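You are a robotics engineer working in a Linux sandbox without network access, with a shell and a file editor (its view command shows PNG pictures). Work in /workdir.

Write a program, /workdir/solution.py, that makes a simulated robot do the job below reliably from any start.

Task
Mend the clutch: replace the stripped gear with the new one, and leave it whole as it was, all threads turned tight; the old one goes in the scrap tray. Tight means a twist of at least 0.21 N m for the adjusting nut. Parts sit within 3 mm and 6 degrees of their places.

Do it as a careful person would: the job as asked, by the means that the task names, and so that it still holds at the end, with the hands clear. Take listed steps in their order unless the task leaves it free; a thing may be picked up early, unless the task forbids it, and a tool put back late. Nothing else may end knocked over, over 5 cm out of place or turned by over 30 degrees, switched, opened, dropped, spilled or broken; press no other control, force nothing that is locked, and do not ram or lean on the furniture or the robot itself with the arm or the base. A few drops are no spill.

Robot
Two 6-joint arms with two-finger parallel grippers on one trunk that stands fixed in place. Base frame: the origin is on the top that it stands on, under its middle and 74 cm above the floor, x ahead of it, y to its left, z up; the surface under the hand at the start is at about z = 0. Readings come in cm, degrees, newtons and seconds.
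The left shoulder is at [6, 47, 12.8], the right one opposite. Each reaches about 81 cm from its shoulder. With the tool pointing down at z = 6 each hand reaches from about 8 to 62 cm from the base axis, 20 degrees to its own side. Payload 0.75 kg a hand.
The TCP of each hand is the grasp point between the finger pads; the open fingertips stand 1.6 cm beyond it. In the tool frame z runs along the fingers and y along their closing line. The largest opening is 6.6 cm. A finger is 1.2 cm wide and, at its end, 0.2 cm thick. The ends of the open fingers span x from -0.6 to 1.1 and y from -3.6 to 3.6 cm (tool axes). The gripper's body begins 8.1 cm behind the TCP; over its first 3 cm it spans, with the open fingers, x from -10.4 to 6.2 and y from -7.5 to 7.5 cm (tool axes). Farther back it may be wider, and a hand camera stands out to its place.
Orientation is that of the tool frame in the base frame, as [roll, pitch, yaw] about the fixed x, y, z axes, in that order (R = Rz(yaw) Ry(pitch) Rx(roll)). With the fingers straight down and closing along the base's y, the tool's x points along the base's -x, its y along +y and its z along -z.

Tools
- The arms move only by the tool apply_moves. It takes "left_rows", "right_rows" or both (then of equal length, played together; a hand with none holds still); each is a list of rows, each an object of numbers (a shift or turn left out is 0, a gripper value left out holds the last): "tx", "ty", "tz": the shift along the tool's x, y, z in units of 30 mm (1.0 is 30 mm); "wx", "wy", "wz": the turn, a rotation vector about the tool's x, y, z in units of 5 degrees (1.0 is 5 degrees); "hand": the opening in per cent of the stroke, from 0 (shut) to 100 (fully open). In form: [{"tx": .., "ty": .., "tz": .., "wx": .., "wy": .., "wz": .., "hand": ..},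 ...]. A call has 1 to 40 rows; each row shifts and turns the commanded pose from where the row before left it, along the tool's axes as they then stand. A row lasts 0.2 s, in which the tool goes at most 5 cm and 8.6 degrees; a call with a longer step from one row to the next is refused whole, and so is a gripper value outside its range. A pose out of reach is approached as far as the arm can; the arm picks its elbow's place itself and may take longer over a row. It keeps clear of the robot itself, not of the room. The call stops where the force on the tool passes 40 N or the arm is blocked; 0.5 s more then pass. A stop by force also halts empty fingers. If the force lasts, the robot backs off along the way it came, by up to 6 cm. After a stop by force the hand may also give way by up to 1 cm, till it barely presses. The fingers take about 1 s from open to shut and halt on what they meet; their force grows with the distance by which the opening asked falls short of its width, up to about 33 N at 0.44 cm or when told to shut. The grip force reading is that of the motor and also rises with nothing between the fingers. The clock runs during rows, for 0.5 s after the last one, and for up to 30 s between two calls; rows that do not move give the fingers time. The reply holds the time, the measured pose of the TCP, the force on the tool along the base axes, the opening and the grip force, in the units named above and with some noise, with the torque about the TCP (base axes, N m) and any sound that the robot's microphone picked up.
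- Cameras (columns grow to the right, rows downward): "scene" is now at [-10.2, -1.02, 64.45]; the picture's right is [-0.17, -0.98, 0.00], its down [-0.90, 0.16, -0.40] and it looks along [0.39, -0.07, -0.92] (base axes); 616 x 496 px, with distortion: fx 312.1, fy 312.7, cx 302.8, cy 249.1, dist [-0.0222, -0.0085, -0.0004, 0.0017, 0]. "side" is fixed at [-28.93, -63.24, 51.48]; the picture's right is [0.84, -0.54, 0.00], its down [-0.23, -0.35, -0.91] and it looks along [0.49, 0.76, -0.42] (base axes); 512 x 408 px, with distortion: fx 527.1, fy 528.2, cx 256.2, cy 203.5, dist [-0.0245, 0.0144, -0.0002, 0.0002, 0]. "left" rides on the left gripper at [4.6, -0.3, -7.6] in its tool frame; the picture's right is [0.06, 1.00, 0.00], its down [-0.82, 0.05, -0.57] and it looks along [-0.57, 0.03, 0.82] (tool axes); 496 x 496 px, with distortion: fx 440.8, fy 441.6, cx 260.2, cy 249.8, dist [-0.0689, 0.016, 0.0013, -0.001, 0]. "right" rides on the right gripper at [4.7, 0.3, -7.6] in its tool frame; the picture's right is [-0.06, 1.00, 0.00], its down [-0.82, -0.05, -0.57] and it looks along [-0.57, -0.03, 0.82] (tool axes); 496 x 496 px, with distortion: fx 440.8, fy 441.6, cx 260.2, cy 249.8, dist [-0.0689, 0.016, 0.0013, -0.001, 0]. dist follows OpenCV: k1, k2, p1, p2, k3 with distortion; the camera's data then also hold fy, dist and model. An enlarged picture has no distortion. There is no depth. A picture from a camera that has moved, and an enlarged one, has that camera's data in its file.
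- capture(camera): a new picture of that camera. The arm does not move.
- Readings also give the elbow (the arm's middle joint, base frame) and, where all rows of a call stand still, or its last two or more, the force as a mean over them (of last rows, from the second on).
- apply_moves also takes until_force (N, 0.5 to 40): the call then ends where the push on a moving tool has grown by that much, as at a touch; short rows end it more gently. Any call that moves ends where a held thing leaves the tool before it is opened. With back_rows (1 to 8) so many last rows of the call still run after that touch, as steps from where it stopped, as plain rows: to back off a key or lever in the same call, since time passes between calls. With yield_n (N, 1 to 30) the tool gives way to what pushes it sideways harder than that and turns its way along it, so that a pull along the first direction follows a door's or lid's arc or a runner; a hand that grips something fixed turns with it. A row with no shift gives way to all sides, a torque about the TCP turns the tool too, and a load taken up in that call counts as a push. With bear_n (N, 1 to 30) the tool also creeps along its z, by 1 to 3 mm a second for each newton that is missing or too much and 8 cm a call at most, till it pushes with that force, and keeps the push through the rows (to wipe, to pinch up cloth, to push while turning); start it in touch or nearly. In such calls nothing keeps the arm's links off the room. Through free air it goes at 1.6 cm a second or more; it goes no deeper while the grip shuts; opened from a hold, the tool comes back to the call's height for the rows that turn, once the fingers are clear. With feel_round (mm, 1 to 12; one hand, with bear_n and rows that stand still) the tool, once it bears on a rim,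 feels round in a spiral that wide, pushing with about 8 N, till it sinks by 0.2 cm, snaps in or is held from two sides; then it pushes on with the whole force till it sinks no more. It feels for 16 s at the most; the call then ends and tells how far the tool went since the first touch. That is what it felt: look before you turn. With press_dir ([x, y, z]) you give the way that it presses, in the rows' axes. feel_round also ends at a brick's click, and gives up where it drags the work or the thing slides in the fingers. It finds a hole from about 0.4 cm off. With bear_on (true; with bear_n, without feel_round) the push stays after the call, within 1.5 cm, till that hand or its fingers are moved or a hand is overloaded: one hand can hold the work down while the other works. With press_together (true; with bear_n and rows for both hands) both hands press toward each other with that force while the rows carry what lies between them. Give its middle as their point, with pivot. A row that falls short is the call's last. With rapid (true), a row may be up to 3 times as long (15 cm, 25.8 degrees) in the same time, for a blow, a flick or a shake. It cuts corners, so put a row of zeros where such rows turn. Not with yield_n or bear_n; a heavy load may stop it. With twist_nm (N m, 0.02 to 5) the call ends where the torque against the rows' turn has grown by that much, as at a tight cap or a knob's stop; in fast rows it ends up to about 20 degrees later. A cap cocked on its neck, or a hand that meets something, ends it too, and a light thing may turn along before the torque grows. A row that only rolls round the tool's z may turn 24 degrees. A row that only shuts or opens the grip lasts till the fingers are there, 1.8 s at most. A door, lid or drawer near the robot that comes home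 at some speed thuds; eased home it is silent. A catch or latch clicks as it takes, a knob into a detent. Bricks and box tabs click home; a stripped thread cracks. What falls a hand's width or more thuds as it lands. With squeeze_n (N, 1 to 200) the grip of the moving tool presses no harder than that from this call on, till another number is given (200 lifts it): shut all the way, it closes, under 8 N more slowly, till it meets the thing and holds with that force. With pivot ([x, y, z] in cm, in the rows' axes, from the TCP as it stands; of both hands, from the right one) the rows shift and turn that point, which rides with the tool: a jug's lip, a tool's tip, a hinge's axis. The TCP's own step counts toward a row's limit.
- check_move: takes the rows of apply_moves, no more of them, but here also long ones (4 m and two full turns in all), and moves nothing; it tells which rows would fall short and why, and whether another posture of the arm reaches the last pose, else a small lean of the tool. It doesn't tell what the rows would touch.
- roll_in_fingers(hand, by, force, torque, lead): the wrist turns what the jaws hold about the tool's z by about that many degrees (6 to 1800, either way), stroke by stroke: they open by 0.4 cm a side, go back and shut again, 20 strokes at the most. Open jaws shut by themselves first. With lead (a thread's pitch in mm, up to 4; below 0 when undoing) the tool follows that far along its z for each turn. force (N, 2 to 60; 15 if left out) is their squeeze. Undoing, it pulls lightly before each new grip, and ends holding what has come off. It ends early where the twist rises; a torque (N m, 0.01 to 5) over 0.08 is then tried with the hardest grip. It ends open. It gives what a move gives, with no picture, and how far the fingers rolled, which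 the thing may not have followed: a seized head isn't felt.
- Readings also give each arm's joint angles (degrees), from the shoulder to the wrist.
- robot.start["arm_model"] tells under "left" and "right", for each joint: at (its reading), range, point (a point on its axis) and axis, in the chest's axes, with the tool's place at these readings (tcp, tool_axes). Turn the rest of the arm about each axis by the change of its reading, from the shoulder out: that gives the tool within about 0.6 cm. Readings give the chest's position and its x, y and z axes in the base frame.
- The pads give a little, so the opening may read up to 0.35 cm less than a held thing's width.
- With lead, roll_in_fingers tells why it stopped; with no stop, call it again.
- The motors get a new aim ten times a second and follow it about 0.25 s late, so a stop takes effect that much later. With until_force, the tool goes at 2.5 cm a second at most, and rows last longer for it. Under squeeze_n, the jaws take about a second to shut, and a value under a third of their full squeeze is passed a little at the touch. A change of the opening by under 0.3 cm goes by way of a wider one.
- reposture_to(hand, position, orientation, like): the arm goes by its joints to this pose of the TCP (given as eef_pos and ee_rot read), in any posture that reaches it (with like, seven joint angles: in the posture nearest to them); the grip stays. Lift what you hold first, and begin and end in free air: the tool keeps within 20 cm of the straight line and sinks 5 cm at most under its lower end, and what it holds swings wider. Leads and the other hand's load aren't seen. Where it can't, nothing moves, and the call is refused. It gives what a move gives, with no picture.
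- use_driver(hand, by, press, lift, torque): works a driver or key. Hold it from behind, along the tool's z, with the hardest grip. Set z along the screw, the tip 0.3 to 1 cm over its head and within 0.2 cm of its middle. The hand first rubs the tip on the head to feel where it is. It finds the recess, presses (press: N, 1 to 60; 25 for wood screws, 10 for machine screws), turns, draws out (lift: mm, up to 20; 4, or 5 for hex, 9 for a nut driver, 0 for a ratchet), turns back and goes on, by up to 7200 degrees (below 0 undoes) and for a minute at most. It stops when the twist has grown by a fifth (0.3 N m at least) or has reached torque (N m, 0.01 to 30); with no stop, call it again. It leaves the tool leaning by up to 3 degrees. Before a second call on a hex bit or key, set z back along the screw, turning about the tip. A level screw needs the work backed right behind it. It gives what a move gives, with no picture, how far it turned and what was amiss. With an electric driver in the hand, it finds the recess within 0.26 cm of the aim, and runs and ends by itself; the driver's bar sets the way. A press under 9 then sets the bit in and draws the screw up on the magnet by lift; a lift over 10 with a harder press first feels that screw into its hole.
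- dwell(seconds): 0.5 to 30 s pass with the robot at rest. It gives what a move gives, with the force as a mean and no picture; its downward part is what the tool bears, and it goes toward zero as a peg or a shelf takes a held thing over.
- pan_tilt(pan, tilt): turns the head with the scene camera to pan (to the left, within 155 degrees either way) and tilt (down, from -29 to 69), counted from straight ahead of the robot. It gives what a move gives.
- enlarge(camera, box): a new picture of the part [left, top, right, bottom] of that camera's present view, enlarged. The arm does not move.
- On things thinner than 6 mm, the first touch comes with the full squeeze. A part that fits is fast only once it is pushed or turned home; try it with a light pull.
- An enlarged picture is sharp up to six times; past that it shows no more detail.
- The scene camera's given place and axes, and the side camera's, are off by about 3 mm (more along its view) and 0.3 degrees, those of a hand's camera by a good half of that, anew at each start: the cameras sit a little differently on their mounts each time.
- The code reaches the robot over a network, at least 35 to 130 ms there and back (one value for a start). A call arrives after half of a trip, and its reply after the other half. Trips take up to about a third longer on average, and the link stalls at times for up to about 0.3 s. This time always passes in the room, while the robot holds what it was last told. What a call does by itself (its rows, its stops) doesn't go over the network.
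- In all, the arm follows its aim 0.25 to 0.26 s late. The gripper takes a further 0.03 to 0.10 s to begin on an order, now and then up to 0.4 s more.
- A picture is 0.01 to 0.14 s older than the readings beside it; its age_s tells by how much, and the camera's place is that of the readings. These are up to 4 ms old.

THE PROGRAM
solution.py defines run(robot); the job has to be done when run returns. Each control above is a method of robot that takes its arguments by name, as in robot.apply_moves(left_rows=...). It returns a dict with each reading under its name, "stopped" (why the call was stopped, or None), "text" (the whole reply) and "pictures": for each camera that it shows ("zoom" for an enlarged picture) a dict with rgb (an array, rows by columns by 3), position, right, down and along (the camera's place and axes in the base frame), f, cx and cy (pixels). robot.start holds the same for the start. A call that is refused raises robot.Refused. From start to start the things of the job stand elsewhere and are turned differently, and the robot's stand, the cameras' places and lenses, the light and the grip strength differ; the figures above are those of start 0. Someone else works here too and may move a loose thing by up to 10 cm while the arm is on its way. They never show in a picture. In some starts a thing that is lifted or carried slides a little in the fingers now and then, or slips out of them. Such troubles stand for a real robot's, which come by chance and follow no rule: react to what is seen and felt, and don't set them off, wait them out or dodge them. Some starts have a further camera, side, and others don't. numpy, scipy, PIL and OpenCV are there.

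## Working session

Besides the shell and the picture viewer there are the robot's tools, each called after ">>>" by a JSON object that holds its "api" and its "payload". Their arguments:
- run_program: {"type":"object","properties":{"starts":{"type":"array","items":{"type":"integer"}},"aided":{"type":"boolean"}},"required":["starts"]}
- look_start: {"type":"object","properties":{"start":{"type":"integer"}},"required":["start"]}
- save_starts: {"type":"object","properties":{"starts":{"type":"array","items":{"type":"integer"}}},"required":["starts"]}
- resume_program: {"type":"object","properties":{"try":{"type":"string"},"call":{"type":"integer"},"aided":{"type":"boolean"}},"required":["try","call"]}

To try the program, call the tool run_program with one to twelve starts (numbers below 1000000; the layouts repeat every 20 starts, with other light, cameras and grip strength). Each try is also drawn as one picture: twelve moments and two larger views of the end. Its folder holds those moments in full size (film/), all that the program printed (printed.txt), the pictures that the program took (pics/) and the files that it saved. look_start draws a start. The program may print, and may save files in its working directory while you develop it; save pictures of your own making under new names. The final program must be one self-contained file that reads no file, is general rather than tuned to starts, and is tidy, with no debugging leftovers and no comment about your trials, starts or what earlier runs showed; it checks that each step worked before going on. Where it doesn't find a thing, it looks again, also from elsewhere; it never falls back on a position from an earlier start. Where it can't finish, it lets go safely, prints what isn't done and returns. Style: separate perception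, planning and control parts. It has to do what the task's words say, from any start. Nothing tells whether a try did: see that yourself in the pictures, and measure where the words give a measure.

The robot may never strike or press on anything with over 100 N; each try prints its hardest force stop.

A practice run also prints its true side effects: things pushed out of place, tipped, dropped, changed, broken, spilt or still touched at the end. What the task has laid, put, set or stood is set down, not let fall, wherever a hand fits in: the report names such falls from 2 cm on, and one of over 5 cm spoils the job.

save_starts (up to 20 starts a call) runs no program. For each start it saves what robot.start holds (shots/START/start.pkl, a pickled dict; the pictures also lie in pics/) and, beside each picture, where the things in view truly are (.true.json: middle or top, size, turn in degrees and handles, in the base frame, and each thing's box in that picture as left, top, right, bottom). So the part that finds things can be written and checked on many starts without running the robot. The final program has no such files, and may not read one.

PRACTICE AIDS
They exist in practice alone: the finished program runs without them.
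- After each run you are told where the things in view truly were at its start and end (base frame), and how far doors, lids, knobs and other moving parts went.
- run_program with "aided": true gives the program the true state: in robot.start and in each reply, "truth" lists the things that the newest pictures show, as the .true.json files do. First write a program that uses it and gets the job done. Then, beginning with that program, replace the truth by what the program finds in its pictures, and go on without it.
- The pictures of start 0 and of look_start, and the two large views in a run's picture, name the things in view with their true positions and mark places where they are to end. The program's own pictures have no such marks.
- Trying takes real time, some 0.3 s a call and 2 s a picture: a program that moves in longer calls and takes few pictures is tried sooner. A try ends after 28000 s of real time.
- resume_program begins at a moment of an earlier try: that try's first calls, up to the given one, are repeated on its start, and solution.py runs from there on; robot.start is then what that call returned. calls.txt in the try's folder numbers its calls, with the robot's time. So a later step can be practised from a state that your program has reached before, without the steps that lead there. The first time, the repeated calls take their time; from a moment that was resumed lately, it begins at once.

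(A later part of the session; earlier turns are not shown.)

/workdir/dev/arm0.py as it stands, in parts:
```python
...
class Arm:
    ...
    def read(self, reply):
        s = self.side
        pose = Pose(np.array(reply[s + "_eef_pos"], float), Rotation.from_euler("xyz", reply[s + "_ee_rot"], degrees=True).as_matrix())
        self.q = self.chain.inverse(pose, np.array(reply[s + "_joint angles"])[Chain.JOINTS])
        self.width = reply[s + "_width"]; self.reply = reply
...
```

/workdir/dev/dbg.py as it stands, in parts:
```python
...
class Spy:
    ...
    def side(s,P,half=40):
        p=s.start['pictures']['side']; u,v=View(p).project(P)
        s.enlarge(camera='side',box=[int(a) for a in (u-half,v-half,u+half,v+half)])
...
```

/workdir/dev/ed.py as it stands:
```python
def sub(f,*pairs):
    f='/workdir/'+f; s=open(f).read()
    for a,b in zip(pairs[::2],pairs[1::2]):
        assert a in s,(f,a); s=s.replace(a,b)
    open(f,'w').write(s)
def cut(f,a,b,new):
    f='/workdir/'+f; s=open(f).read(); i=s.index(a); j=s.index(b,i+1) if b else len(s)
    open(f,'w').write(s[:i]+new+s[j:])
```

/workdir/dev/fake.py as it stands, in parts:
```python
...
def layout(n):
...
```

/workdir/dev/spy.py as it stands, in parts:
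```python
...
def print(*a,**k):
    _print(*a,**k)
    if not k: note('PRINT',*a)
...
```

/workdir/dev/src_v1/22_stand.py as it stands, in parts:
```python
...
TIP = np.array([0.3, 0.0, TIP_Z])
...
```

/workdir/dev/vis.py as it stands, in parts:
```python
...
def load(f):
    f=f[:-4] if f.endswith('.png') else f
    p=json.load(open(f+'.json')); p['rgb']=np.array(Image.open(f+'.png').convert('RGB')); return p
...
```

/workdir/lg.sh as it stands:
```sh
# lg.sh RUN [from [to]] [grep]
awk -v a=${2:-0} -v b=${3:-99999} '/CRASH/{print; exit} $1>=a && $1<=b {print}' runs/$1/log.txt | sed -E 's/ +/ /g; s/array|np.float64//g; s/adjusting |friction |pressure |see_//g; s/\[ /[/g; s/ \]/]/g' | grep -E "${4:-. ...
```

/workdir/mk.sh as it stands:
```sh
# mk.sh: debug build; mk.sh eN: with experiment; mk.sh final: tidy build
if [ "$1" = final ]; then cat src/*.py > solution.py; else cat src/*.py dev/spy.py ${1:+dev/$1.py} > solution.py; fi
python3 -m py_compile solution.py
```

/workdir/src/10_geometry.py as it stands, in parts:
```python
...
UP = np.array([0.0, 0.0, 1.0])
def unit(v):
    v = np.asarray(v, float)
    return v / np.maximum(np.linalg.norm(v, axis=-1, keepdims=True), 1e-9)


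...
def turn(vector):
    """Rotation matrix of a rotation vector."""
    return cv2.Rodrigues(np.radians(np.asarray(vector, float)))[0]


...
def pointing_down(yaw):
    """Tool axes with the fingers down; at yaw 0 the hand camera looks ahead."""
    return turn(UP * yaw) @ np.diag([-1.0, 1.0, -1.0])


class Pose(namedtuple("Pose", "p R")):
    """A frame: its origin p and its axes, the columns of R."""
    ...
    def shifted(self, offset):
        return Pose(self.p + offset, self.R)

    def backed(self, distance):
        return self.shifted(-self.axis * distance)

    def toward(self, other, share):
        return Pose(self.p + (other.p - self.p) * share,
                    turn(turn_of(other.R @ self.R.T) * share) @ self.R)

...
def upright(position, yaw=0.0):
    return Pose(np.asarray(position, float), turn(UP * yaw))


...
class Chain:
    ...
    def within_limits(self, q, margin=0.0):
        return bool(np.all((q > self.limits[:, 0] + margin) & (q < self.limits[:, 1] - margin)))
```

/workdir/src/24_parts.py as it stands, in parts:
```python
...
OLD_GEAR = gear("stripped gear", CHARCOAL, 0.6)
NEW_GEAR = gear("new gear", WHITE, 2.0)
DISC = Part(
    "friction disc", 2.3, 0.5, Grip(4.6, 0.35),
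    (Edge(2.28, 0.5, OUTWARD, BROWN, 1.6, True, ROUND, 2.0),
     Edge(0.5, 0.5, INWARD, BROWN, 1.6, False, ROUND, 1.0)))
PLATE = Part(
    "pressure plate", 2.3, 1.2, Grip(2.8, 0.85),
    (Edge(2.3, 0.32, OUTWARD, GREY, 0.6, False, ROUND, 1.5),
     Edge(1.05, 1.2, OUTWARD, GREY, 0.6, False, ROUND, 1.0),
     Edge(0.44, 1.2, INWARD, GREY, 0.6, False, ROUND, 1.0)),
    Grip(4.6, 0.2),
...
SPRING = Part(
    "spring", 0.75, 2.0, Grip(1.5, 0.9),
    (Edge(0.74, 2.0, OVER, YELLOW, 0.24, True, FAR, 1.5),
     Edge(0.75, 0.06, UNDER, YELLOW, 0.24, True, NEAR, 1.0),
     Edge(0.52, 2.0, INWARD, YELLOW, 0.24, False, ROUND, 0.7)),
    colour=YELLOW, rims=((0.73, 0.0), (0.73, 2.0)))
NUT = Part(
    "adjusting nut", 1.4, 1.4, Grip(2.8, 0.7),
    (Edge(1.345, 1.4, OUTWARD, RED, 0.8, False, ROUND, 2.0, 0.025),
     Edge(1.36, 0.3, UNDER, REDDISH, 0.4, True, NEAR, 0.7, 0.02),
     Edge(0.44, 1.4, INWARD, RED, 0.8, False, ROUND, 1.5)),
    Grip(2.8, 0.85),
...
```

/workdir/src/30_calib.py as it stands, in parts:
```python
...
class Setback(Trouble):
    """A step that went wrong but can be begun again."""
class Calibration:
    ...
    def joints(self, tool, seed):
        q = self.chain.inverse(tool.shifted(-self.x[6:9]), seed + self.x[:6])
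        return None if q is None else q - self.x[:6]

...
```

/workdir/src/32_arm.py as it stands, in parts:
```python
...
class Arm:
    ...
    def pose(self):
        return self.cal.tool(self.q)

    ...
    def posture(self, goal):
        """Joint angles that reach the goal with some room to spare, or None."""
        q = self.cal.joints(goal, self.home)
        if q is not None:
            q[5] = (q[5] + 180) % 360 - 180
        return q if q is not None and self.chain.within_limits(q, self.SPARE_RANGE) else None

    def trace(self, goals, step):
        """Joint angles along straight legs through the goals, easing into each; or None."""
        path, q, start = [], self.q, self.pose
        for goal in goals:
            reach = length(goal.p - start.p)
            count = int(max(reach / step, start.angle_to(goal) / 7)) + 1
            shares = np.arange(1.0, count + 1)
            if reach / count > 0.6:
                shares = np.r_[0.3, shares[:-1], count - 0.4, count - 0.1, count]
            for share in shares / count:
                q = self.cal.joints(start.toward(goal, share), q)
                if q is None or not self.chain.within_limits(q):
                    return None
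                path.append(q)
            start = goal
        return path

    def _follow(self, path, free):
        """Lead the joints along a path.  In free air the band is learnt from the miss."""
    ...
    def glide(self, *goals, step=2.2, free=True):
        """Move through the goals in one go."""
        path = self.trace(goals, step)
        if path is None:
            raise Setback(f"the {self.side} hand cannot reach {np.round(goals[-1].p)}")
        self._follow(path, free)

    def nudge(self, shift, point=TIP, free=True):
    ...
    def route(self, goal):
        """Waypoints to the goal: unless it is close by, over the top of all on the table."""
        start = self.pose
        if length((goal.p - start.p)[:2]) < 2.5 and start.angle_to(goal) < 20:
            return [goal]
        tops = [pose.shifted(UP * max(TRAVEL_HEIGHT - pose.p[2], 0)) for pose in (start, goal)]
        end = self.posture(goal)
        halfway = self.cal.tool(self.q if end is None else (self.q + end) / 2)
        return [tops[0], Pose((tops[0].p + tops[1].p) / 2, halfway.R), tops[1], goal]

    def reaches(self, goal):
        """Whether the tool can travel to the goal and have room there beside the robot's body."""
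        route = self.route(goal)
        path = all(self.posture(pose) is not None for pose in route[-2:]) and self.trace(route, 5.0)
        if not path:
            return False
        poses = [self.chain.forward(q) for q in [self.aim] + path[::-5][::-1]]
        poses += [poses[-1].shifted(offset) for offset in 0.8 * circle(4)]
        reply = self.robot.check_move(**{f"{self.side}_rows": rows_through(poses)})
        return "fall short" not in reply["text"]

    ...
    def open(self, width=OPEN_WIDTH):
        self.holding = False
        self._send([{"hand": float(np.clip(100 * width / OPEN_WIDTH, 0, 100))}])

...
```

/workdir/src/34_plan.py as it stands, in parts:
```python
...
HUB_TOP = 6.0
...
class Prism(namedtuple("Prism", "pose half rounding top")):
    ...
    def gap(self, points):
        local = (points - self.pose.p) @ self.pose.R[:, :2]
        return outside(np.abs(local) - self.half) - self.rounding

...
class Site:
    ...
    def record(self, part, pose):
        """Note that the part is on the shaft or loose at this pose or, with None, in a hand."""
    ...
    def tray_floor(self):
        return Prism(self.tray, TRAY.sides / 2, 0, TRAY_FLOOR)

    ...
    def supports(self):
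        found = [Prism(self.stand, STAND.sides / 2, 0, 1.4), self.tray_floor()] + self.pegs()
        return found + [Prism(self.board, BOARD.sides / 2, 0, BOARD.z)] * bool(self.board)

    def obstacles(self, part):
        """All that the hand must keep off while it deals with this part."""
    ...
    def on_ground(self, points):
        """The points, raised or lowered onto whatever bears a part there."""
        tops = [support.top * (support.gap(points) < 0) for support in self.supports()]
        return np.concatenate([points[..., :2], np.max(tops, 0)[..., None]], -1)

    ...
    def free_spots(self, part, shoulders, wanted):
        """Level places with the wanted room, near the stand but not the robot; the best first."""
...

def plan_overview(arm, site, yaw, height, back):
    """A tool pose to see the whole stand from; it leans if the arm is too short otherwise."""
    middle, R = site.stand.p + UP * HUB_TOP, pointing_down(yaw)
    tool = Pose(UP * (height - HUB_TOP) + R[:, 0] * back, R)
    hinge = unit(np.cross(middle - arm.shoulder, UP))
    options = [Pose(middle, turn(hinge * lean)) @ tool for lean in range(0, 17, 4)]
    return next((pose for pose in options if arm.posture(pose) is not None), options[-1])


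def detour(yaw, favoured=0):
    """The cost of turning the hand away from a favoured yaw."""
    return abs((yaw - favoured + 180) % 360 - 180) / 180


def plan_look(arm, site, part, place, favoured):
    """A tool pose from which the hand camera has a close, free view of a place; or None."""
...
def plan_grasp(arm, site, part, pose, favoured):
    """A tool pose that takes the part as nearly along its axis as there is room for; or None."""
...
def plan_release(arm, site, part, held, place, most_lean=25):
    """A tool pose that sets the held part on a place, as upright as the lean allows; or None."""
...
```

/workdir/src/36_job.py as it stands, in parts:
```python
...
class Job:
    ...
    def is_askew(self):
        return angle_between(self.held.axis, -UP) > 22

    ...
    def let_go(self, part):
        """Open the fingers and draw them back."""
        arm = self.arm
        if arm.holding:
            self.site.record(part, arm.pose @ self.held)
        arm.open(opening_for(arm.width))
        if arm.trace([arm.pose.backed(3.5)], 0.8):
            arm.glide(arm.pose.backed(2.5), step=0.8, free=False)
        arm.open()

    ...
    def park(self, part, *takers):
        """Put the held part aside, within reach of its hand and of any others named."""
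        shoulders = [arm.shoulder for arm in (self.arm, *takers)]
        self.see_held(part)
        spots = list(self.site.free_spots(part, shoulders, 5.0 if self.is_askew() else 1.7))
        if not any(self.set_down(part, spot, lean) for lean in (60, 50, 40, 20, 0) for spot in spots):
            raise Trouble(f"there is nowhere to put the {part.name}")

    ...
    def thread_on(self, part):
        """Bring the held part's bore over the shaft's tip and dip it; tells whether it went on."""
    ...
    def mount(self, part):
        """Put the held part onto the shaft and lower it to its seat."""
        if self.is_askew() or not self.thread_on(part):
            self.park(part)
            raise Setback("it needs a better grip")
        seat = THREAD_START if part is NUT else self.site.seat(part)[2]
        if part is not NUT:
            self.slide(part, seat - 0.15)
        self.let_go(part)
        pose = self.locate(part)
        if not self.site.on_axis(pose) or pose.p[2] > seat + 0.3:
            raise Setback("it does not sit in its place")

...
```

View /workdir/pics/m.png

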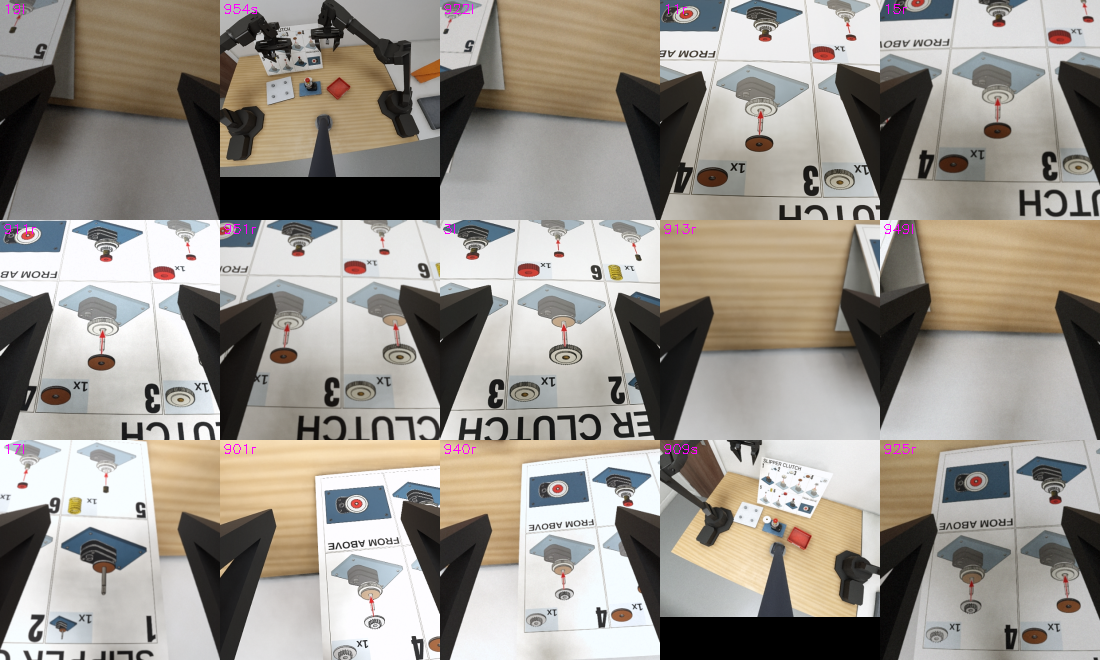

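>>> {"api": "run_program", "payload": {"starts": [42,913,949,918,922,954,909,940,953,925,920,907], "aided": true}}

```text
start 42: the program ran to its end; ended at 1128 s after 639 calls; force stops 0; side effects: none; picture: runs/031_start42/film.png
truly, at the start (base frame, cm): new gear middle [18.4, 13.0, 2.1], turned -120.0 degrees; friction disc middle [14.5, 7.0, 7.6], turned -90.0 degrees; pressure plate middle [14.5, 7.0, 8.5], turned -90.0 degrees; clutch spring middle [14.5, 7.0, 10.1], turned -90.0 degrees; adjusting nut middle [14.5, 7.0, 11.8], turned -90.0 degrees; stripped gear middle [14.5, 7.0, 6.7], turned -90.0 degrees; scrap tray top [14.1, -14.8, 0.4], turned -120.0 degrees; peg board middle [14.9, 29.9, 1.1], turned -87.0 degrees; clutch leaflet middle [39.4, -1.3, 13.3], turned -86.0 degrees; gearbox stand middle [14.5, 7.0, 6.1], turned -90.0 degrees
truly, at the end (base frame, cm): new gear middle [14.6, 7.3, 6.7], turned -128.0 degrees; friction disc middle [14.6, 7.3, 7.6], turned -89.0 degrees; pressure plate middle [14.6, 7.3, 8.5], turned -95.0 degrees; clutch spring middle [14.6, 7.4, 10.1], turned -91.0 degrees; adjusting nut middle [14.6, 7.4, 11.8], turned 52.0 degrees; stripped gear middle [13.6, -14.3, 1.1], turned -90.0 degrees; scrap tray top [14.1, -14.8, 0.4], turned -120.0 degrees; peg board middle [14.9, 29.9, 1.1], turned -87.0 degrees; scrap tray middle [14.1, -14.8, 1.4], turned -120.0 degrees
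pressure plate: the fingers did not get round it
The clutch is mended, its nut is tight and the stripped gear is in the tray.

start 913: the program ran to its end; ended at 1137 s after 641 calls; force stops 0; side effects: none; picture: runs/031_start913/film.png
truly, at the start (base frame, cm): new gear middle [16.2, 3.4, 2.1], turned 73.0 degrees; friction disc middle [19.5, -3.0, 7.6], turned -90.0 degrees; pressure plate middle [19.5, -3.0, 8.5], turned -90.0 degrees; clutch spring middle [19.5, -3.0, 10.1], turned -90.0 degrees; adjusting nut middle [19.5, -3.0, 11.8], turned -90.0 degrees; stripped gear middle [19.5, -3.0, 6.7], turned -90.0 degrees; scrap tray top [18.6, -23.0, 0.4], turned -86.0 degrees; clutch leaflet middle [45.3, 0.7, 13.3], turned -93.0 degrees; gearbox stand middle [19.5, -3.0, 6.1], turned -90.0 degrees; peg board middle [20.4, 18.8, 1.1], turned -92.0 degrees; scrap tray middle [18.6, -23.0, 1.4], turned -86.0 degrees
truly, at the end (base frame, cm): new gear middle [19.9, -2.1, 6.7], turned 169.0 degrees; friction disc middle [19.9, -2.1, 7.6], turned -83.0 degrees; pressure plate middle [19.9, -2.1, 8.5], turned -85.0 degrees; clutch spring middle [19.8, -2.2, 10.1], turned -85.0 degrees; adjusting nut middle [19.9, -2.1, 11.8], turned 138.0 degrees; stripped gear middle [19.2, -22.7, 1.1], turned -85.0 degrees; scrap tray top [18.6, -23.0, 0.4], turned -86.0 degrees; scrap tray middle [18.6, -23.0, 1.4], turned -86.0 degrees; peg board middle [20.4, 18.8, 1.1], turned -92.0 degrees
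The clutch is mended, its nut is tight and the stripped gear is in the tray.

start 949: the program ran to its end; ended at 1057 s after 588 calls; force stops 0; side effects: none; picture: runs/031_start949/film.png
truly, at the start (base frame, cm): new gear middle [17.9, 13.9, 2.1], turned -64.0 degrees; friction disc middle [14.5, 7.0, 7.6], turned -90.0 degrees; pressure plate middle [14.5, 7.0, 8.5], turned -90.0 degrees; clutch spring middle [14.5, 7.0, 10.1], turned -90.0 degrees; adjusting nut middle [14.5, 7.0, 11.8], turned -90.0 degrees; stripped gear middle [14.5, 7.0, 6.7], turned -90.0 degrees; scrap tray top [13.1, -11.2, 0.4], turned -101.0 degrees; clutch leaflet middle [39.9, 6.0, 13.3], turned -88.0 degrees; gearbox stand middle [14.5, 7.0, 6.1], turned -90.0 degrees; scrap tray middle [13.1, -11.2, 1.4], turned -101.0 degrees; peg board middle [18.0, 28.8, 1.1], turned -87.0 degrees
truly, at the end (base frame, cm): new gear middle [14.5, 7.0, 6.7], turned -95.0 degrees; friction disc middle [14.5, 7.0, 7.6], turned -1.0 degrees; pressure plate middle [14.5, 7.0, 8.5], turned -91.0 degrees; clutch spring middle [14.4, 7.0, 10.1], turned -69.0 degrees; adjusting nut middle [14.4, 7.0, 11.8], turned 105.0 degrees; stripped gear middle [12.6, -11.1, 1.1], turned -90.0 degrees; scrap tray top [13.1, -11.2, 0.4], turned -101.0 degrees; peg board middle [18.0, 28.8, 1.1], turned -87.0 degrees; clutch leaflet middle [39.9, 6.0, 13.3], turned -88.0 degrees
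The clutch is mended, its nut is tight and the stripped gear is in the tray.

start 918: the program ran to its end; ended at 710 s after 383 calls; force stops 0; side effects: slp plate is still touched; picture: runs/031_start918/film.png
truly, at the start (base frame, cm): new gear middle [14.5, 13.4, 2.1], turned 56.0 degrees; friction disc middle [14.5, 7.0, 7.6], turned -90.0 degrees; pressure plate middle [14.5, 7.0, 8.5], turned -90.0 degrees; clutch spring middle [14.5, 7.0, 10.1], turned -90.0 degrees; adjusting nut middle [14.5, 7.0, 11.8], turned -90.0 degrees; stripped gear middle [14.5, 7.0, 6.7], turned -90.0 degrees; scrap tray top [21.4, -16.0, 0.4], turned -97.0 degrees; clutch leaflet middle [40.2, 8.5, 13.3], turned -87.0 degrees; scrap tray middle [21.4, -16.0, 1.4], turned -97.0 degrees; gearbox stand middle [14.5, 7.0, 6.1], turned -90.0 degrees; peg board middle [14.5, 28.0, 1.1], turned -90.0 degrees
truly, at the end (base frame, cm): new gear middle [14.5, 7.0, 6.7], turned -5.0 degrees; friction disc middle [14.5, 7.0, 7.7], turned -90.0 degrees; pressure plate middle [24.3, -5.8, 1.9], turned -88.0 degrees; clutch spring middle [23.2, 13.1, 1.0], turned -90.0 degrees; adjusting nut middle [23.3, 6.6, 0.7], turned 167.0 degrees; stripped gear middle [21.1, -16.4, 1.1], turned -90.0 degrees; scrap tray top [21.4, -16.1, 0.4], turned -97.0 degrees; scrap tray middle [21.4, -16.1, 1.4], turned -97.0 degrees; gearbox stand middle [14.5, 7.0, 6.1], turned -90.0 degrees; clutch leaflet middle [40.2, 8.5, 13.3], turned -87.0 degrees; peg board middle [14.5, 28.0, 1.1], turned -90.0 degrees
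pressure plate: the left hand cannot reach [12.  7. 16.]
pressure plate: the left hand cannot reach [12.  7. 16.]
pressure plate: the left hand cannot reach [12.  7. 16.]
pressure plate: the left hand cannot reach [12.  7. 16.]
pressure plate: the left hand cannot reach [12.  7. 16.]
pressure plate: the left hand cannot reach [12.  7. 16.]
pressure plate: the left hand cannot reach [12.  7. 16.]
pressure plate: the left hand cannot reach [12.  7. 16.]
pressure plate: the left hand cannot reach [12.  7. 16.]
pressure plate: the left hand cannot reach [12.  7. 16.]
pressure plate: the left hand cannot reach [12.  7. 16.]
pressure plate: the left hand cannot reach [12.  7. 16.]
Stopped: too many setbacks with the pressure plate. Not done: fit the pressure plate, fit the spring, fit and tighten the adjusting nut, check on the stripped gear.
The hands could not be moved clear: there is nowhere to put the pressure plate.

start 922: the program ran to its end; ended at 1138 s after 618 calls; force stops 0; side effects: none; picture: runs/031_start922/film.png
truly, at the start (base frame, cm): new gear middle [18.4, 13.0, 2.1], turned -120.0 degrees; friction disc middle [14.5, 7.0, 7.6], turned -90.0 degrees; pressure plate middle [14.5, 7.0, 8.5], turned -90.0 degrees; clutch spring middle [14.5, 7.0, 10.1], turned -90.0 degrees; adjusting nut middle [14.5, 7.0, 11.8], turned -90.0 degrees; stripped gear middle [14.5, 7.0, 6.7], turned -90.0 degrees; scrap tray top [14.1, -14.8, 0.4], turned -120.0 degrees; peg board middle [14.9, 29.9, 1.1], turned -87.0 degrees; clutch leaflet middle [39.4, -1.3, 13.3], turned -86.0 degrees; gearbox stand middle [14.5, 7.0, 6.1], turned -90.0 degrees
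truly, at the end (base frame, cm): new gear middle [14.5, 7.0, 6.7], turned -136.0 degrees; friction disc middle [14.5, 6.9, 7.6], turned -89.0 degrees; pressure plate middle [14.5, 7.0, 8.5], turned -82.0 degrees; clutch spring middle [14.4, 6.9, 10.1], turned -67.0 degrees; adjusting nut middle [14.5, 7.0, 11.8], turned 177.0 degrees; stripped gear middle [13.5, -14.8, 1.1], turned -90.0 degrees; scrap tray top [14.1, -14.8, 0.4], turned -120.0 degrees; peg board middle [14.9, 29.9, 1.1], turned -87.0 degrees; scrap tray middle [14.1, -14.8, 1.4], turned -120.0 degrees
The clutch is mended, its nut is tight and the stripped gear is in the tray.

start 954: the program ran to its end; ended at 1141 s after 622 calls; force stops 0; side effects: none; picture: runs/031_start954/film.png
truly, at the start (base frame, cm): new gear middle [31.3, 8.0, 1.5], turned 97.0 degrees; friction disc middle [24.5, 7.0, 7.6], turned -90.0 degrees; pressure plate middle [24.5, 7.0, 8.5], turned -90.0 degrees; clutch spring middle [24.5, 7.0, 10.1], turned -90.0 degrees; adjusting nut middle [24.5, 7.0, 11.8], turned -90.0 degrees; stripped gear middle [24.5, 7.0, 6.7], turned -90.0 degrees; scrap tray top [22.2, -12.5, 0.4], turned -53.0 degrees; clutch leaflet middle [50.3, 17.8, 13.3], turned -88.0 degrees; gearbox stand middle [24.5, 7.0, 6.1], turned -90.0 degrees; peg board middle [26.4, 28.3, 1.1], turned -80.0 degrees; scrap tray middle [22.2, -12.5, 1.4], turned -53.0 degrees
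truly, at the end (base frame, cm): new gear middle [24.6, 7.1, 6.7], turned 142.0 degrees; friction disc middle [24.5, 7.1, 7.6], turned -104.0 degrees; pressure plate middle [24.5, 7.1, 8.5], turned -91.0 degrees; clutch spring middle [24.6, 7.1, 10.1], turned -91.0 degrees; adjusting nut middle [24.5, 7.1, 11.8], turned -122.0 degrees; stripped gear middle [22.4, -11.9, 1.1], turned -120.0 degrees; scrap tray top [22.2, -12.5, 0.4], turned -53.0 degrees; peg board middle [26.4, 28.3, 1.1], turned -80.0 degrees; clutch leaflet middle [50.3, 17.8, 13.3], turned -88.0 degrees; scrap tray middle [22.2, -12.5, 1.4], turned -53.0 degrees; gearbox stand middle [24.5, 7.1, 6.1], turned -90.0 degrees
The clutch is mended, its nut is tight and the stripped gear is in the tray.

start 909: the program ran to its end; ended at 1124 s after 614 calls; force stops 0; side effects: none; picture: runs/031_start909/film.png
truly, at the start (base frame, cm): new gear middle [17.9, 13.9, 2.1], turned -64.0 degrees; friction disc middle [14.5, 7.0, 7.6], turned -90.0 degrees; pressure plate middle [14.5, 7.0, 8.5], turned -90.0 degrees; clutch spring middle [14.5, 7.0, 10.1], turned -90.0 degrees; adjusting nut middle [14.5, 7.0, 11.8], turned -90.0 degrees; stripped gear middle [14.5, 7.0, 6.7], turned -90.0 degrees; scrap tray top [13.1, -11.2, 0.4], turned -101.0 degrees; clutch leaflet middle [39.9, 6.0, 13.3], turned -88.0 degrees; peg board middle [18.0, 28.8, 1.1], turned -87.0 degrees; gearbox stand middle [14.5, 7.0, 6.1], turned -90.0 degrees
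truly, at the end (base frame, cm): new gear middle [14.5, 6.9, 6.7], turned -95.0 degrees; friction disc middle [14.5, 6.9, 7.6], turned 14.0 degrees; pressure plate middle [14.5, 6.9, 8.5], turned -91.0 degrees; clutch spring middle [14.5, 6.9, 10.1], turned -92.0 degrees; adjusting nut middle [14.5, 7.0, 11.8], turned -168.0 degrees; stripped gear middle [12.7, -11.2, 1.1], turned -90.0 degrees; scrap tray top [13.1, -11.2, 0.4], turned -101.0 degrees; peg board middle [18.0, 28.8, 1.1], turned -87.0 degrees; clutch leaflet middle [39.9, 6.0, 13.3], turned -88.0 degrees
The clutch is mended, its nut is tight and the stripped gear is in the tray.

start 940: the program ran to its end; ended at 1049 s after 590 calls; force stops 0; side effects: none; picture: runs/031_start940/film.png
truly, at the start (base frame, cm): new gear middle [23.1, 5.1, 0.7], turned -68.0 degrees; friction disc middle [14.5, 7.0, 7.6], turned -90.0 degrees; pressure plate middle [14.5, 7.0, 8.5], turned -90.0 degrees; clutch spring middle [14.5, 7.0, 10.1], turned -90.0 degrees; adjusting nut middle [14.5, 7.0, 11.8], turned -90.0 degrees; stripped gear middle [14.5, 7.0, 6.7], turned -90.0 degrees; scrap tray top [18.7, -18.3, 0.4], turned -112.0 degrees; clutch leaflet middle [40.0, 8.9, 13.3], turned -89.0 degrees; peg board middle [18.8, 29.9, 1.1], turned -93.0 degrees; gearbox stand middle [14.5, 7.0, 6.1], turned -90.0 degrees; scrap tray middle [18.7, -18.3, 1.4], turned -112.0 degrees
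truly, at the end (base frame, cm): new gear middle [14.4, 6.8, 6.7], turned -68.0 degrees; friction disc middle [14.4, 6.8, 7.6], turned -90.0 degrees; pressure plate middle [14.5, 6.8, 8.5], turned -90.0 degrees; clutch spring middle [14.3, 6.9, 10.1], turned -90.0 degrees; adjusting nut middle [14.4, 6.9, 11.8], turned 139.0 degrees; stripped gear middle [18.1, -18.5, 1.1], turned -89.0 degrees; scrap tray top [18.7, -18.3, 0.4], turned -112.0 degrees; peg board middle [18.8, 29.9, 1.1], turned -93.0 degrees; scrap tray middle [18.7, -18.3, 1.4], turned -112.0 degrees; clutch leaflet middle [40.0, 8.9, 13.3], turned -89.0 degrees
The clutch is mended, its nut is tight and the stripped gear is in the tray.

start 953: the program ran to its end; ended at 1108 s after 611 calls; force stops 0; side effects: none; picture: runs/031_start953/film.png
truly, at the start (base frame, cm): new gear middle [16.2, 3.4, 2.1], turned 73.0 degrees; friction disc middle [19.5, -3.0, 7.6], turned -90.0 degrees; pressure plate middle [19.5, -3.0, 8.5], turned -90.0 degrees; clutch spring middle [19.5, -3.0, 10.1], turned -90.0 degrees; adjusting nut middle [19.5, -3.0, 11.8], turned -90.0 degrees; stripped gear middle [19.5, -3.0, 6.7], turned -90.0 degrees; scrap tray top [18.6, -23.0, 0.4], turned -86.0 degrees; clutch leaflet middle [45.3, 0.7, 13.3], turned -93.0 degrees; gearbox stand middle [19.5, -3.0, 6.1], turned -90.0 degrees; peg board middle [20.4, 18.8, 1.1], turned -92.0 degrees; scrap tray middle [18.6, -23.0, 1.4], turned -86.0 degrees
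truly, at the end (base frame, cm): new gear middle [19.6, -3.0, 6.7], turned -1.0 degrees; friction disc middle [19.6, -2.9, 7.6], turned -102.0 degrees; pressure plate middle [19.6, -3.0, 8.5], turned -90.0 degrees; clutch spring middle [19.6, -2.9, 10.1], turned -89.0 degrees; adjusting nut middle [19.6, -2.9, 11.8], turned 146.0 degrees; stripped gear middle [18.7, -22.9, 1.1], turned -95.0 degrees; scrap tray top [18.6, -23.0, 0.4], turned -86.0 degrees; scrap tray middle [18.6, -23.0, 1.4], turned -86.0 degrees; peg board middle [20.4, 18.8, 1.1], turned -92.0 degrees
The clutch is mended, its nut is tight and the stripped gear is in the tray.

start 925: the program ran to its end; ended at 1092 s after 618 calls; force stops 0; side effects: none; picture: runs/031_start925/film.png
truly, at the start (base frame, cm): new gear middle [24.0, 27.2, 2.4], turned -90.0 degrees; friction disc middle [19.5, 2.0, 7.6], turned -90.0 degrees; pressure plate middle [19.5, 2.0, 8.5], turned -90.0 degrees; clutch spring middle [19.5, 2.0, 10.1], turned -90.0 degrees; adjusting nut middle [19.5, 2.0, 11.8], turned -90.0 degrees; stripped gear middle [19.5, 2.0, 6.7], turned -90.0 degrees; scrap tray top [15.5, -23.3, 0.4], turned -74.0 degrees; clutch leaflet middle [44.7, 3.0, 13.3], turned -88.0 degrees; peg board middle [19.5, 23.0, 1.1], turned -90.0 degrees; gearbox stand middle [19.5, 2.0, 6.1], turned -90.0 degrees; scrap tray middle [15.5, -23.3, 1.4], turned -74.0 degrees
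truly, at the end (base frame, cm): new gear middle [19.7, 2.3, 6.7], turned -88.0 degrees; friction disc middle [19.7, 2.2, 7.6], turned -102.0 degrees; pressure plate middle [19.7, 2.2, 8.5], turned -87.0 degrees; clutch spring middle [19.7, 2.2, 10.1], turned -89.0 degrees; adjusting nut middle [19.7, 2.3, 11.8], turned 136.0 degrees; stripped gear middle [15.4, -23.3, 1.1], turned -91.0 degrees; scrap tray top [15.5, -23.3, 0.4], turned -74.0 degrees; peg board middle [19.5, 23.0, 1.1], turned -90.0 degrees; scrap tray middle [15.5, -23.3, 1.4], turned -74.0 degrees
friction disc: it is no longer where it was
The clutch is mended, its nut is tight and the stripped gear is in the tray.

start 920: the program ran to its end; ended at 1080 s after 589 calls; force stops 0; side effects: none; picture: runs/031_start920/film.png
truly, at the start (base frame, cm): new gear middle [23.1, 5.1, 0.7], turned -68.0 degrees; friction disc middle [14.5, 7.0, 7.6], turned -90.0 degrees; pressure plate middle [14.5, 7.0, 8.5], turned -90.0 degrees; clutch spring middle [14.5, 7.0, 10.1], turned -90.0 degrees; adjusting nut middle [14.5, 7.0, 11.8], turned -90.0 degrees; stripped gear middle [14.5, 7.0, 6.7], turned -90.0 degrees; scrap tray top [18.7, -18.3, 0.4], turned -112.0 degrees; clutch leaflet middle [40.0, 8.9, 13.3], turned -89.0 degrees; peg board middle [18.8, 29.9, 1.1], turned -93.0 degrees; scrap tray middle [18.7, -18.3, 1.4], turned -112.0 degrees; gearbox stand middle [14.5, 7.0, 6.1], turned -90.0 degrees
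truly, at the end (base frame, cm): new gear middle [14.4, 6.8, 6.7], turned -68.0 degrees; friction disc middle [14.4, 6.8, 7.6], turned 15.0 degrees; pressure plate middle [14.4, 6.8, 8.5], turned -90.0 degrees; clutch spring middle [14.5, 6.9, 10.1], turned -88.0 degrees; adjusting nut middle [14.4, 6.9, 11.8], turned 104.0 degrees; stripped gear middle [18.1, -18.6, 1.1], turned -89.0 degrees; scrap tray top [18.7, -18.3, 0.4], turned -112.0 degrees; peg board middle [18.8, 29.9, 1.1], turned -93.0 degrees; scrap tray middle [18.7, -18.3, 1.4], turned -112.0 degrees; clutch leaflet middle [40.0, 8.9, 13.3], turned -89.0 degrees
The clutch is mended, its nut is tight and the stripped gear is in the tray.

start 907: the program ran to its end; ended at 1084 s after 617 calls; force stops 0; side effects: none; picture: runs/031_start907/film.png
truly, at the start (base frame, cm): new gear middle [24.0, 27.2, 2.4], turned -90.0 degrees; friction disc middle [19.5, 2.0, 7.6], turned -90.0 degrees; pressure plate middle [19.5, 2.0, 8.5], turned -90.0 degrees; clutch spring middle [19.5, 2.0, 10.1], turned -90.0 degrees; adjusting nut middle [19.5, 2.0, 11.8], turned -90.0 degrees; stripped gear middle [19.5, 2.0, 6.7], turned -90.0 degrees; scrap tray top [22.7, -23.0, 0.4], turned -86.0 degrees; clutch leaflet middle [45.6, -1.9, 13.3], turned -90.0 degrees; scrap tray middle [22.7, -23.0, 1.4], turned -86.0 degrees; gearbox stand middle [19.5, 2.0, 6.1], turned -90.0 degrees; peg board middle [19.5, 23.0, 1.1], turned -90.0 degrees
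truly, at the end (base frame, cm): new gear middle [19.8, 2.2, 6.7], turned -88.0 degrees; friction disc middle [19.8, 2.3, 7.6], turned -86.0 degrees; pressure plate middle [19.8, 2.2, 8.5], turned -87.0 degrees; clutch spring middle [19.8, 2.2, 10.1], turned -88.0 degrees; adjusting nut middle [19.8, 2.3, 11.8], turned 10.0 degrees; stripped gear middle [21.9, -22.8, 1.1], turned -88.0 degrees; scrap tray top [22.7, -23.0, 0.4], turned -86.0 degrees; scrap tray middle [22.7, -23.0, 1.4], turned -86.0 degrees; peg board middle [19.5, 22.9, 1.1], turned -90.0 degrees
The clutch is mended, its nut is tight and the stripped gear is in the tray.
```

```bash
cd /workdir; ls runs | tail -18 | tr '\n' ' '; echo; sh lg.sh 031_start918 352 373; sh lg.sh 031_start925 0 9999 | grep -B3 -A5 'no longer'; sh lg.sh 031_start42 0 9999 | grep -B5 'get round'; cat src/10_geometry.py | sed -n '75,129p'
```

```text
027_start41 027_start42 027_start43 027_start44 027_start45 027_start46 031_start42 031_start907 031_start909 031_start913 031_start918 031_start920 031_start922 031_start925 031_start940 031_start949 031_start953 031_start954 
 352 664 spot plate 2.07 [24.45 -5.59 -0.] [24.3, -5.8, 0.6]
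 353 664 spot plate 1.23 [21.22 21.35 0.8] [24.3, -5.8, 0.6]
 354 664 spot plate 0.99 [32.44 -10.04 -0.] [24.3, -5.8, 0.6]
 355 664 spot plate 2.08 [24.48 -5.6 0.] [24.3, -5.8, 0.6]
 356 664 spot plate 1.18 [21.18 21.43 0.8] [24.3, -5.8, 0.6]
 360 677 spot plate 1.94 [24.59 -5.34 -0.] [24.3, -5.8, 0.6]
 360 677 loose plate [24.6 -5.34 -0.] axis [0. 0. 1.] ERR [0.3 0.46 -0.] tilt 0
 363 682 see approach plate [24.58 -5.35 0.] lean [0.02 -0.02] moved [-0.02 -0. 0.] ERR [0.28 0.45 0.] tilt 0
 369 692 shut [24.91 -5.47 2.08] lean [-0.48 0.3] q6 54 F [-0.7 1.3 0.1] Tz 0.03 w 2.57 33.5
 370 693 touch [24.92 -5.45 3.13] lean [-0.57 0.74] q6 54 F [-1.5 2.3 -2.] Tz 0.0 w 2.57 miss [0.01 0.02 -0.45]
 370 693 MOUNT plate
 370 693 PRINT plate: the left hand cannot reach [12. 7. 16.]
 371 695 wait 0.0 2.57
 371 695 TAKE plate
 371 695 MOUNT plate
 371 695 PRINT plate: the left hand cannot reach [12. 7. 16.]
 372 696 wait 0.0 2.57
 372 696 TAKE plate
 372 696 MOUNT plate
 372 696 PRINT plate: the left hand cannot reach [12. 7. 16.]
 373 698 wait 0.03 2.57
 373 698 TAKE plate
 373 698 MOUNT plate
 373 698 PRINT plate: the left hand cannot reach [12. 7. 16.]
 306 566 spot disc 2.05 [19.91 20.44 0.8] [20.1, 20.2, 1.1]
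 306 566 loose disc [19.91 20.43 0.8] axis [0. -0. 1.] ERR [-0.19 0.23 -0.05] tilt 0
 309 570 see approach disc None TRUE [23.9, 23.2, 1.1] tilt 0
 309 570 PRINT disc: it is no longer where it was
 310 572 wait -0.01 6.6
 313 576 TAKE disc
 316 578 spot disc 1.95 [23.64 23.46 0.8] [23.9, 23.2, 1.1]
 316 578 loose disc [23.64 23.45 0.8] axis [-0. 0. 1.] ERR [-0.26 0.25 -0.05] tilt 0
 319 586 spot disc 2.00 [23.61 23.53 0.8] [23.9, 23.2, 1.1]
 333 621 TAKE plate
 336 627 spot plate 1.95 [19.75 -3.25 -0.] [19.7, -3.9, 0.6]
 336 627 loose plate [19.75 -3.25 0.] axis [-0. 0. 1.] ERR [0.05 0.65 0.] tilt 0
 339 632 see approach plate [19.74 -3.31 0.01] lean [-0.05 0.03] moved [-0.01 -0.06 0.01] ERR [0.04 0.59 0.01] tilt 0
 347 644 settle 5 [-0.38 -0.06 -0.09]
 347 644 PRINT plate: the fingers did not get round it
def level_grid(middle, reach, cell):
    """Points of a level rectangle that reaches that far in x and y from its middle."""
    x, y = (np.arange(-half, half + cell / 2, cell) for half in reach)
    return np.stack(np.meshgrid(x, y, [0.0], indexing="ij"), -1)[:, :, 0] + middle


class Chain:
    """Kinematics of one arm, as its motors read it."""

    JOINTS = [0, 1, 3, 4, 5, 6]

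    def __init__(self, start, side):
        model = start["arm_model"][side]
        chest = np.array(start["chest position"], float)
        self.zero = np.array(model["at"])[self.JOINTS]
        self.limits = np.array(model["range"])[self.JOINTS]
        self.points = np.array(model["point"])[self.JOINTS] + chest
        self.axes = unit(np.array(model["axis"])[self.JOINTS])
        self.tool = Pose(np.array(model["tcp"]) + chest,
                         turn(turn_of(np.array(model["tool_axes"]).T)))

    def _frames(self, q):
        moved, axes, points = Pose(np.zeros(3), np.eye(3)), [], []
        for axis, point, angle in zip(self.axes, self.points, q - self.zero):
            axes.append(moved.R @ axis)
            points.append(moved.apply(point))
            R = turn(axis * angle)
            moved = moved @ Pose(point - R @ point, R)
        return moved @ self.tool, np.array(axes), np.array(points)

    def forward(self, q):
        return self._frames(q)[0]

    def inverse(self, goal, seed):
        """Joint angles near seed that reach goal, or None."""
        q = np.array(seed, float)
        for _ in range(40):
            pose, axes, points = self._frames(q)
            error = np.r_[goal.p - pose.p, turn_of(goal.R @ pose.R.T)]
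            if np.abs(error).max() < 1e-3:
                return q
            jacobian = np.vstack([np.radians(np.cross(axes, pose.p - points)).T, axes.T])
            step = np.linalg.lstsq(jacobian, error, rcond=1e-4)[0]
            q += step * min(1.0, 20.0 / np.abs(step).max())
        return None

    def nearest(self, pose, rough):
        """Rough joint angles, made to fit the pose exactly if they can be."""
        q = self.inverse(pose, rough)
        return rough if q is None else q

    def within_limits(self, q, margin=0.0):
        return bool(np.all((q > self.limits[:, 0] + margin) & (q < self.limits[:, 1] - margin)))
```

```bash
cd /workdir && python3 - <<'E'
import sys; sys.path.insert(0,'dev')
from ed import *
A='src/32_arm.py'
sub(A,'''    def trace(self, goals, step):
        """Joint angles along straight legs through the goals, easing into each; or None."""
''','''    def stretched(self, pose, pivot):
        """The pose, leaning outward about the pivot if the arm is too short otherwise."""
        hinge = unit(np.cross(pivot - self.shoulder, UP))
        for lean in range(0, 21, 4):
            leaning = Pose(pivot, turn(hinge * lean)) @ pose.shifted(-pivot)
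            if self.posture(leaning) is not None:
                break
        return leaning

    def trace(self, goals, step):
        """Joint angles along straight legs through the goals; None where they are out of reach."""
''',
'''                q = self.cal.joints(start.toward(goal, share), q)
                if q is None or not self.chain.within_limits(q):
                    return None
                path.append(q)
''','''                q = self.cal.joints(start.toward(goal, share), seed)
                path.append(q if q is not None and self.chain.within_limits(q) else None)
                seed = seed if path[-1] is None else q
''','path, q, start = [], self.q, self.pose','path, seed, start = [], self.q, self.pose',
'''        if path is None:
            raise Setback(f"the {self.side} hand cannot reach {np.round(goals[-1].p)}")
        self._follow(path, free)
''','''        if path[-1] is None:
            raise Setback(f"the {self.side} hand cannot reach {np.round(goals[-1].p)}")
        self._follow([q for q in path if q is not None], free)
''',
'''        end = self.posture(goal)
''','''        tops = [self.stretched(top, top.p) for top in tops]
        end = self.posture(goal)
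''',
'''        route = self.route(goal)
        path = all(self.posture(pose) is not None for pose in route[-2:]) and self.trace(route, 5.0)
        if not path:
            return False
''','''        path = [None] if self.posture(goal) is None else self.trace(self.route(goal), 5.0)
        if any(q is None for q in path):
            return False
''')
cut('src/34_plan.py','def plan_overview','def detour','''def plan_overview(arm, site, yaw, height, back):
    """A tool pose to see the whole stand from."""
    R = pointing_down(yaw)
    return arm.stretched(Pose(site.stand.p + UP * height + R[:, 0] * back, R), site.stand.p + UP * HUB_TOP)


''')
sub('src/36_job.py','if arm.trace([arm.pose.backed(3.5)], 0.8):','if arm.trace([arm.pose.backed(3.5)], 5.0)[-1] is not None:')
E
sh mk.sh; cat dev/fake.py dev/f9.py | head -70; python3 - <<'E'
import pickle
s=pickle.load(open('/workdir/shots/0/start.pkl','rb')); print(s['arm_model']['left']['range'])
E
```

```text
exec(open('dev/ld.py').read())
class Fake:
    def __init__(s,n): s.start=pickle.load(open(f'shots/{n}/start.pkl','rb'))
    def check_move(s,**k): return dict(text='')
def layout(n):
    T={}
    for f in glob.glob(f'shots/{n}/pics/*.true.json'):
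        J=json.load(open(f))
        for t in J if isinstance(J,list) else J['things']:
            if 'centre' in t: T[t['name']]=t
    P=lambda k,o=90:upright(np.array(T[k]['centre'])*[1,1,0],T[k]['yaw']+o) if k in T else upright([18,-20,0])
    site=Site(upright(P('adjusting nut').p),P('scrap tray'),P('peg board'),P('clutch leaflet')@upright([-6.6,0,0]))
    site.record(NEW_GEAR,upright(np.array(T['new gear']['centre'])-.7*UP)); r=Fake(n)
    return site,Arm(r,'left'),Arm(r,'right')
exec(open('dev/fake.py').read())
for n in range(20):
    site,L,R=layout(n); out=[]
    for part in (NUT,SPRING,PLATE,DISC):
        site.record(part,None); held=Pose(TIP+UP*(part.grip.z-.3),np.diag([1.,-1,-1])); L.q=L.posture(Pose(site.stand.p+UP*15,pointing_down(0)))
        for k,s in enumerate(site.free_spots(part,[L.shoulder],1.7)):
            t=plan_release(L,site,part,held,s)
            if t: break
        site.record(part,upright(s)); out.append('(%.0f,%.0f)%s y%.0f'%(s[0],s[1],'!'*k,np.degrees(np.arctan2(-t.R[1,0],-t.R[0,0]))))
    G=[plan_grasp(L,site,p,site.loose[p],0) for p in site.loose]
    print(n,site.stand.p[:2],*out,[g and int(angle_between(g.axis,-UP)) for g in G])
[[-175.0, 175.0], [-104.0, 70.0], [0.0, 0.0], [2.0, 178.0], [-175.0, 175.0], [-105.0, 126.0], [-175.0, 175.0]]
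```

```bash
cd /workdir && cat > dev/f10.py <<'E'
exec(open('dev/fake.py').read())
from multiprocessing import Pool
def one(n):
    site,L,R=layout(n); rng=np.random.default_rng(n); out=[]; tot=0
    for part in (NUT,SPRING,PLATE,DISC):
        site.record(part,None); held=Pose(TIP+UP*(part.grip.z-.3),np.diag([1.,-1,-1])); L.q=L.posture(Pose(site.stand.p+UP*15,pointing_down(0)))
        for s in site.free_spots(part,[L.shoulder],1.7):
            if plan_release(L,site,part,held,s): break
        site.record(part,upright(s))
    site.record(OLD_GEAR,upright(site.tray.p+.4*UP)); txt=' '.join('(%.0f,%.0f)'%tuple(site.loose[p].p[:2]) for p in (NUT,SPRING,PLATE,DISC))
    for part in (NEW_GEAR,DISC,PLATE,SPRING,NUT):
        home=site.loose[part]
        for k in range(14):
            a=rng.uniform(0,6.28); p=home.p+rng.uniform(4,10)*np.array([np.cos(a),np.sin(a),0]); p=site.on_ground(p)
            if min([abs(s.gap(p)) for s in site.supports()]+[s.gap(p) for s in site.obstacles(part)[2:]+[site.tray_floor()]])<part.radius+.3: continue
            site.loose[part]=upright(p); tot+=1; res=''
            for arm in (L,R):
                arm.q=arm.home.copy(); t=plan_look(arm,site,part,p,0)
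                if t:
                    arm.q=arm.posture(t)
                    if plan_grasp(arm,site,part,upright(p),0): res=arm.side[0]; break
            if res!='l': out.append('%s%s(%.0f,%.0f)'%(res or 'NONE ',part.name[-4:],*p[:2]))
        site.record(part,upright(site.stand.p))
    return '%d %s %s n=%d %s'%(n,site.stand.p[:2],txt,tot,' '.join(out))
with Pool(2) as P:
    for r in P.imap(one,range(20)): print(r)
E
export OMP_NUM_THREADS=1 OPENBLAS_NUM_THREADS=1; time python3 dev/f10.py
```

```text
Still running in the background as job /tmp/bash_jobs.1000/b3dddd4fba62 (pid 8265).
```

```bash
cat /tmp/bash_jobs.1000/b3dddd4fba62/std*
```

```text
real	10m0.766s
user	18m18.968s
sys	0m0.420s
0 [14.5  7. ] (23,13) (12,18) (18,-4) (24,-2) n=27 
1 [19.5 -3. ] (28,0) (30,6) (20,16) (32,21) n=21 
2 [14.5  7. ] (23,6) (23,0) (28,26) (18,-4) n=22 
3 [14.5 -3. ] (23,-2) (23,4) (14,16) (24,-9) n=20 rdisc(18,-17) rdisc(23,-14) rdisc(27,-16) rdisc(20,-17) rdisc(27,-12) rdisc(27,-14) rdisc(22,-14) rdisc(27,-13)
4 [19.5  2. ] (28,2) (28,8) (10,10) (20,20) n=12 
5 [19.5  2. ] (28,2) (28,8) (10,10) (20,20) n=24 NONE late(3,4)
6 [14.5  7. ] (23,2) (21,18) (18,-4) (26,-4) n=32 rdisc(27,-11) rdisc(29,-14)
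7 [19.5  2. ] (28,2) (28,8) (10,10) (32,25) n=28 
8 [19.5  2. ] (28,2) (28,8) (10,10) (32,25) n=30 
9 [14.5  7. ] (23,7) (23,0) (18,-4) (32,34) n=32 
10 [14.5 -3. ] (23,-2) (23,4) (14,16) (28,26) n=23 r nut(25,-11)
11 [14.5  2. ] (23,2) (23,8) (24,-5) (28,22) n=22 
12 [24.5  7. ] (16,8) (33,4) (16,16) (18,-4) n=34 
13 [19.5 -3. ] (28,0) (29,6) (20,17) (34,28) n=21 
14 [24.5  7. ] (16,8) (16,15) (34,16) (10,16) n=29 
15 [14.5  2. ] (23,2) (23,8) (24,-5) (28,26) n=20 
16 [24.5 -3. ] (33,2) (16,-4) (16,5) (24,16) n=29 
17 [14.5  7. ] (23,7) (23,0) (24,14) (8,18) n=27 
18 [14.5  7. ] (23,7) (23,0) (24,14) (18,-4) n=19 
19 [14.5  7. ] (23,7) (23,0) (24,14) (18,-4) n=32 NONE gear(6,5)
```

```bash
cd /workdir && python3 - <<'E'
import sys; sys.path.insert(0,'dev')
from ed import *
sub('src/36_job.py','''        if self.is_askew() or not self.thread_on(part):
            self.park(part)
''','''        if self.arm is not self.left or self.is_askew() or not self.thread_on(part):
            self.park(part, self.left)
''')
E
sh mk.sh e12
```

```text
(no output)
```

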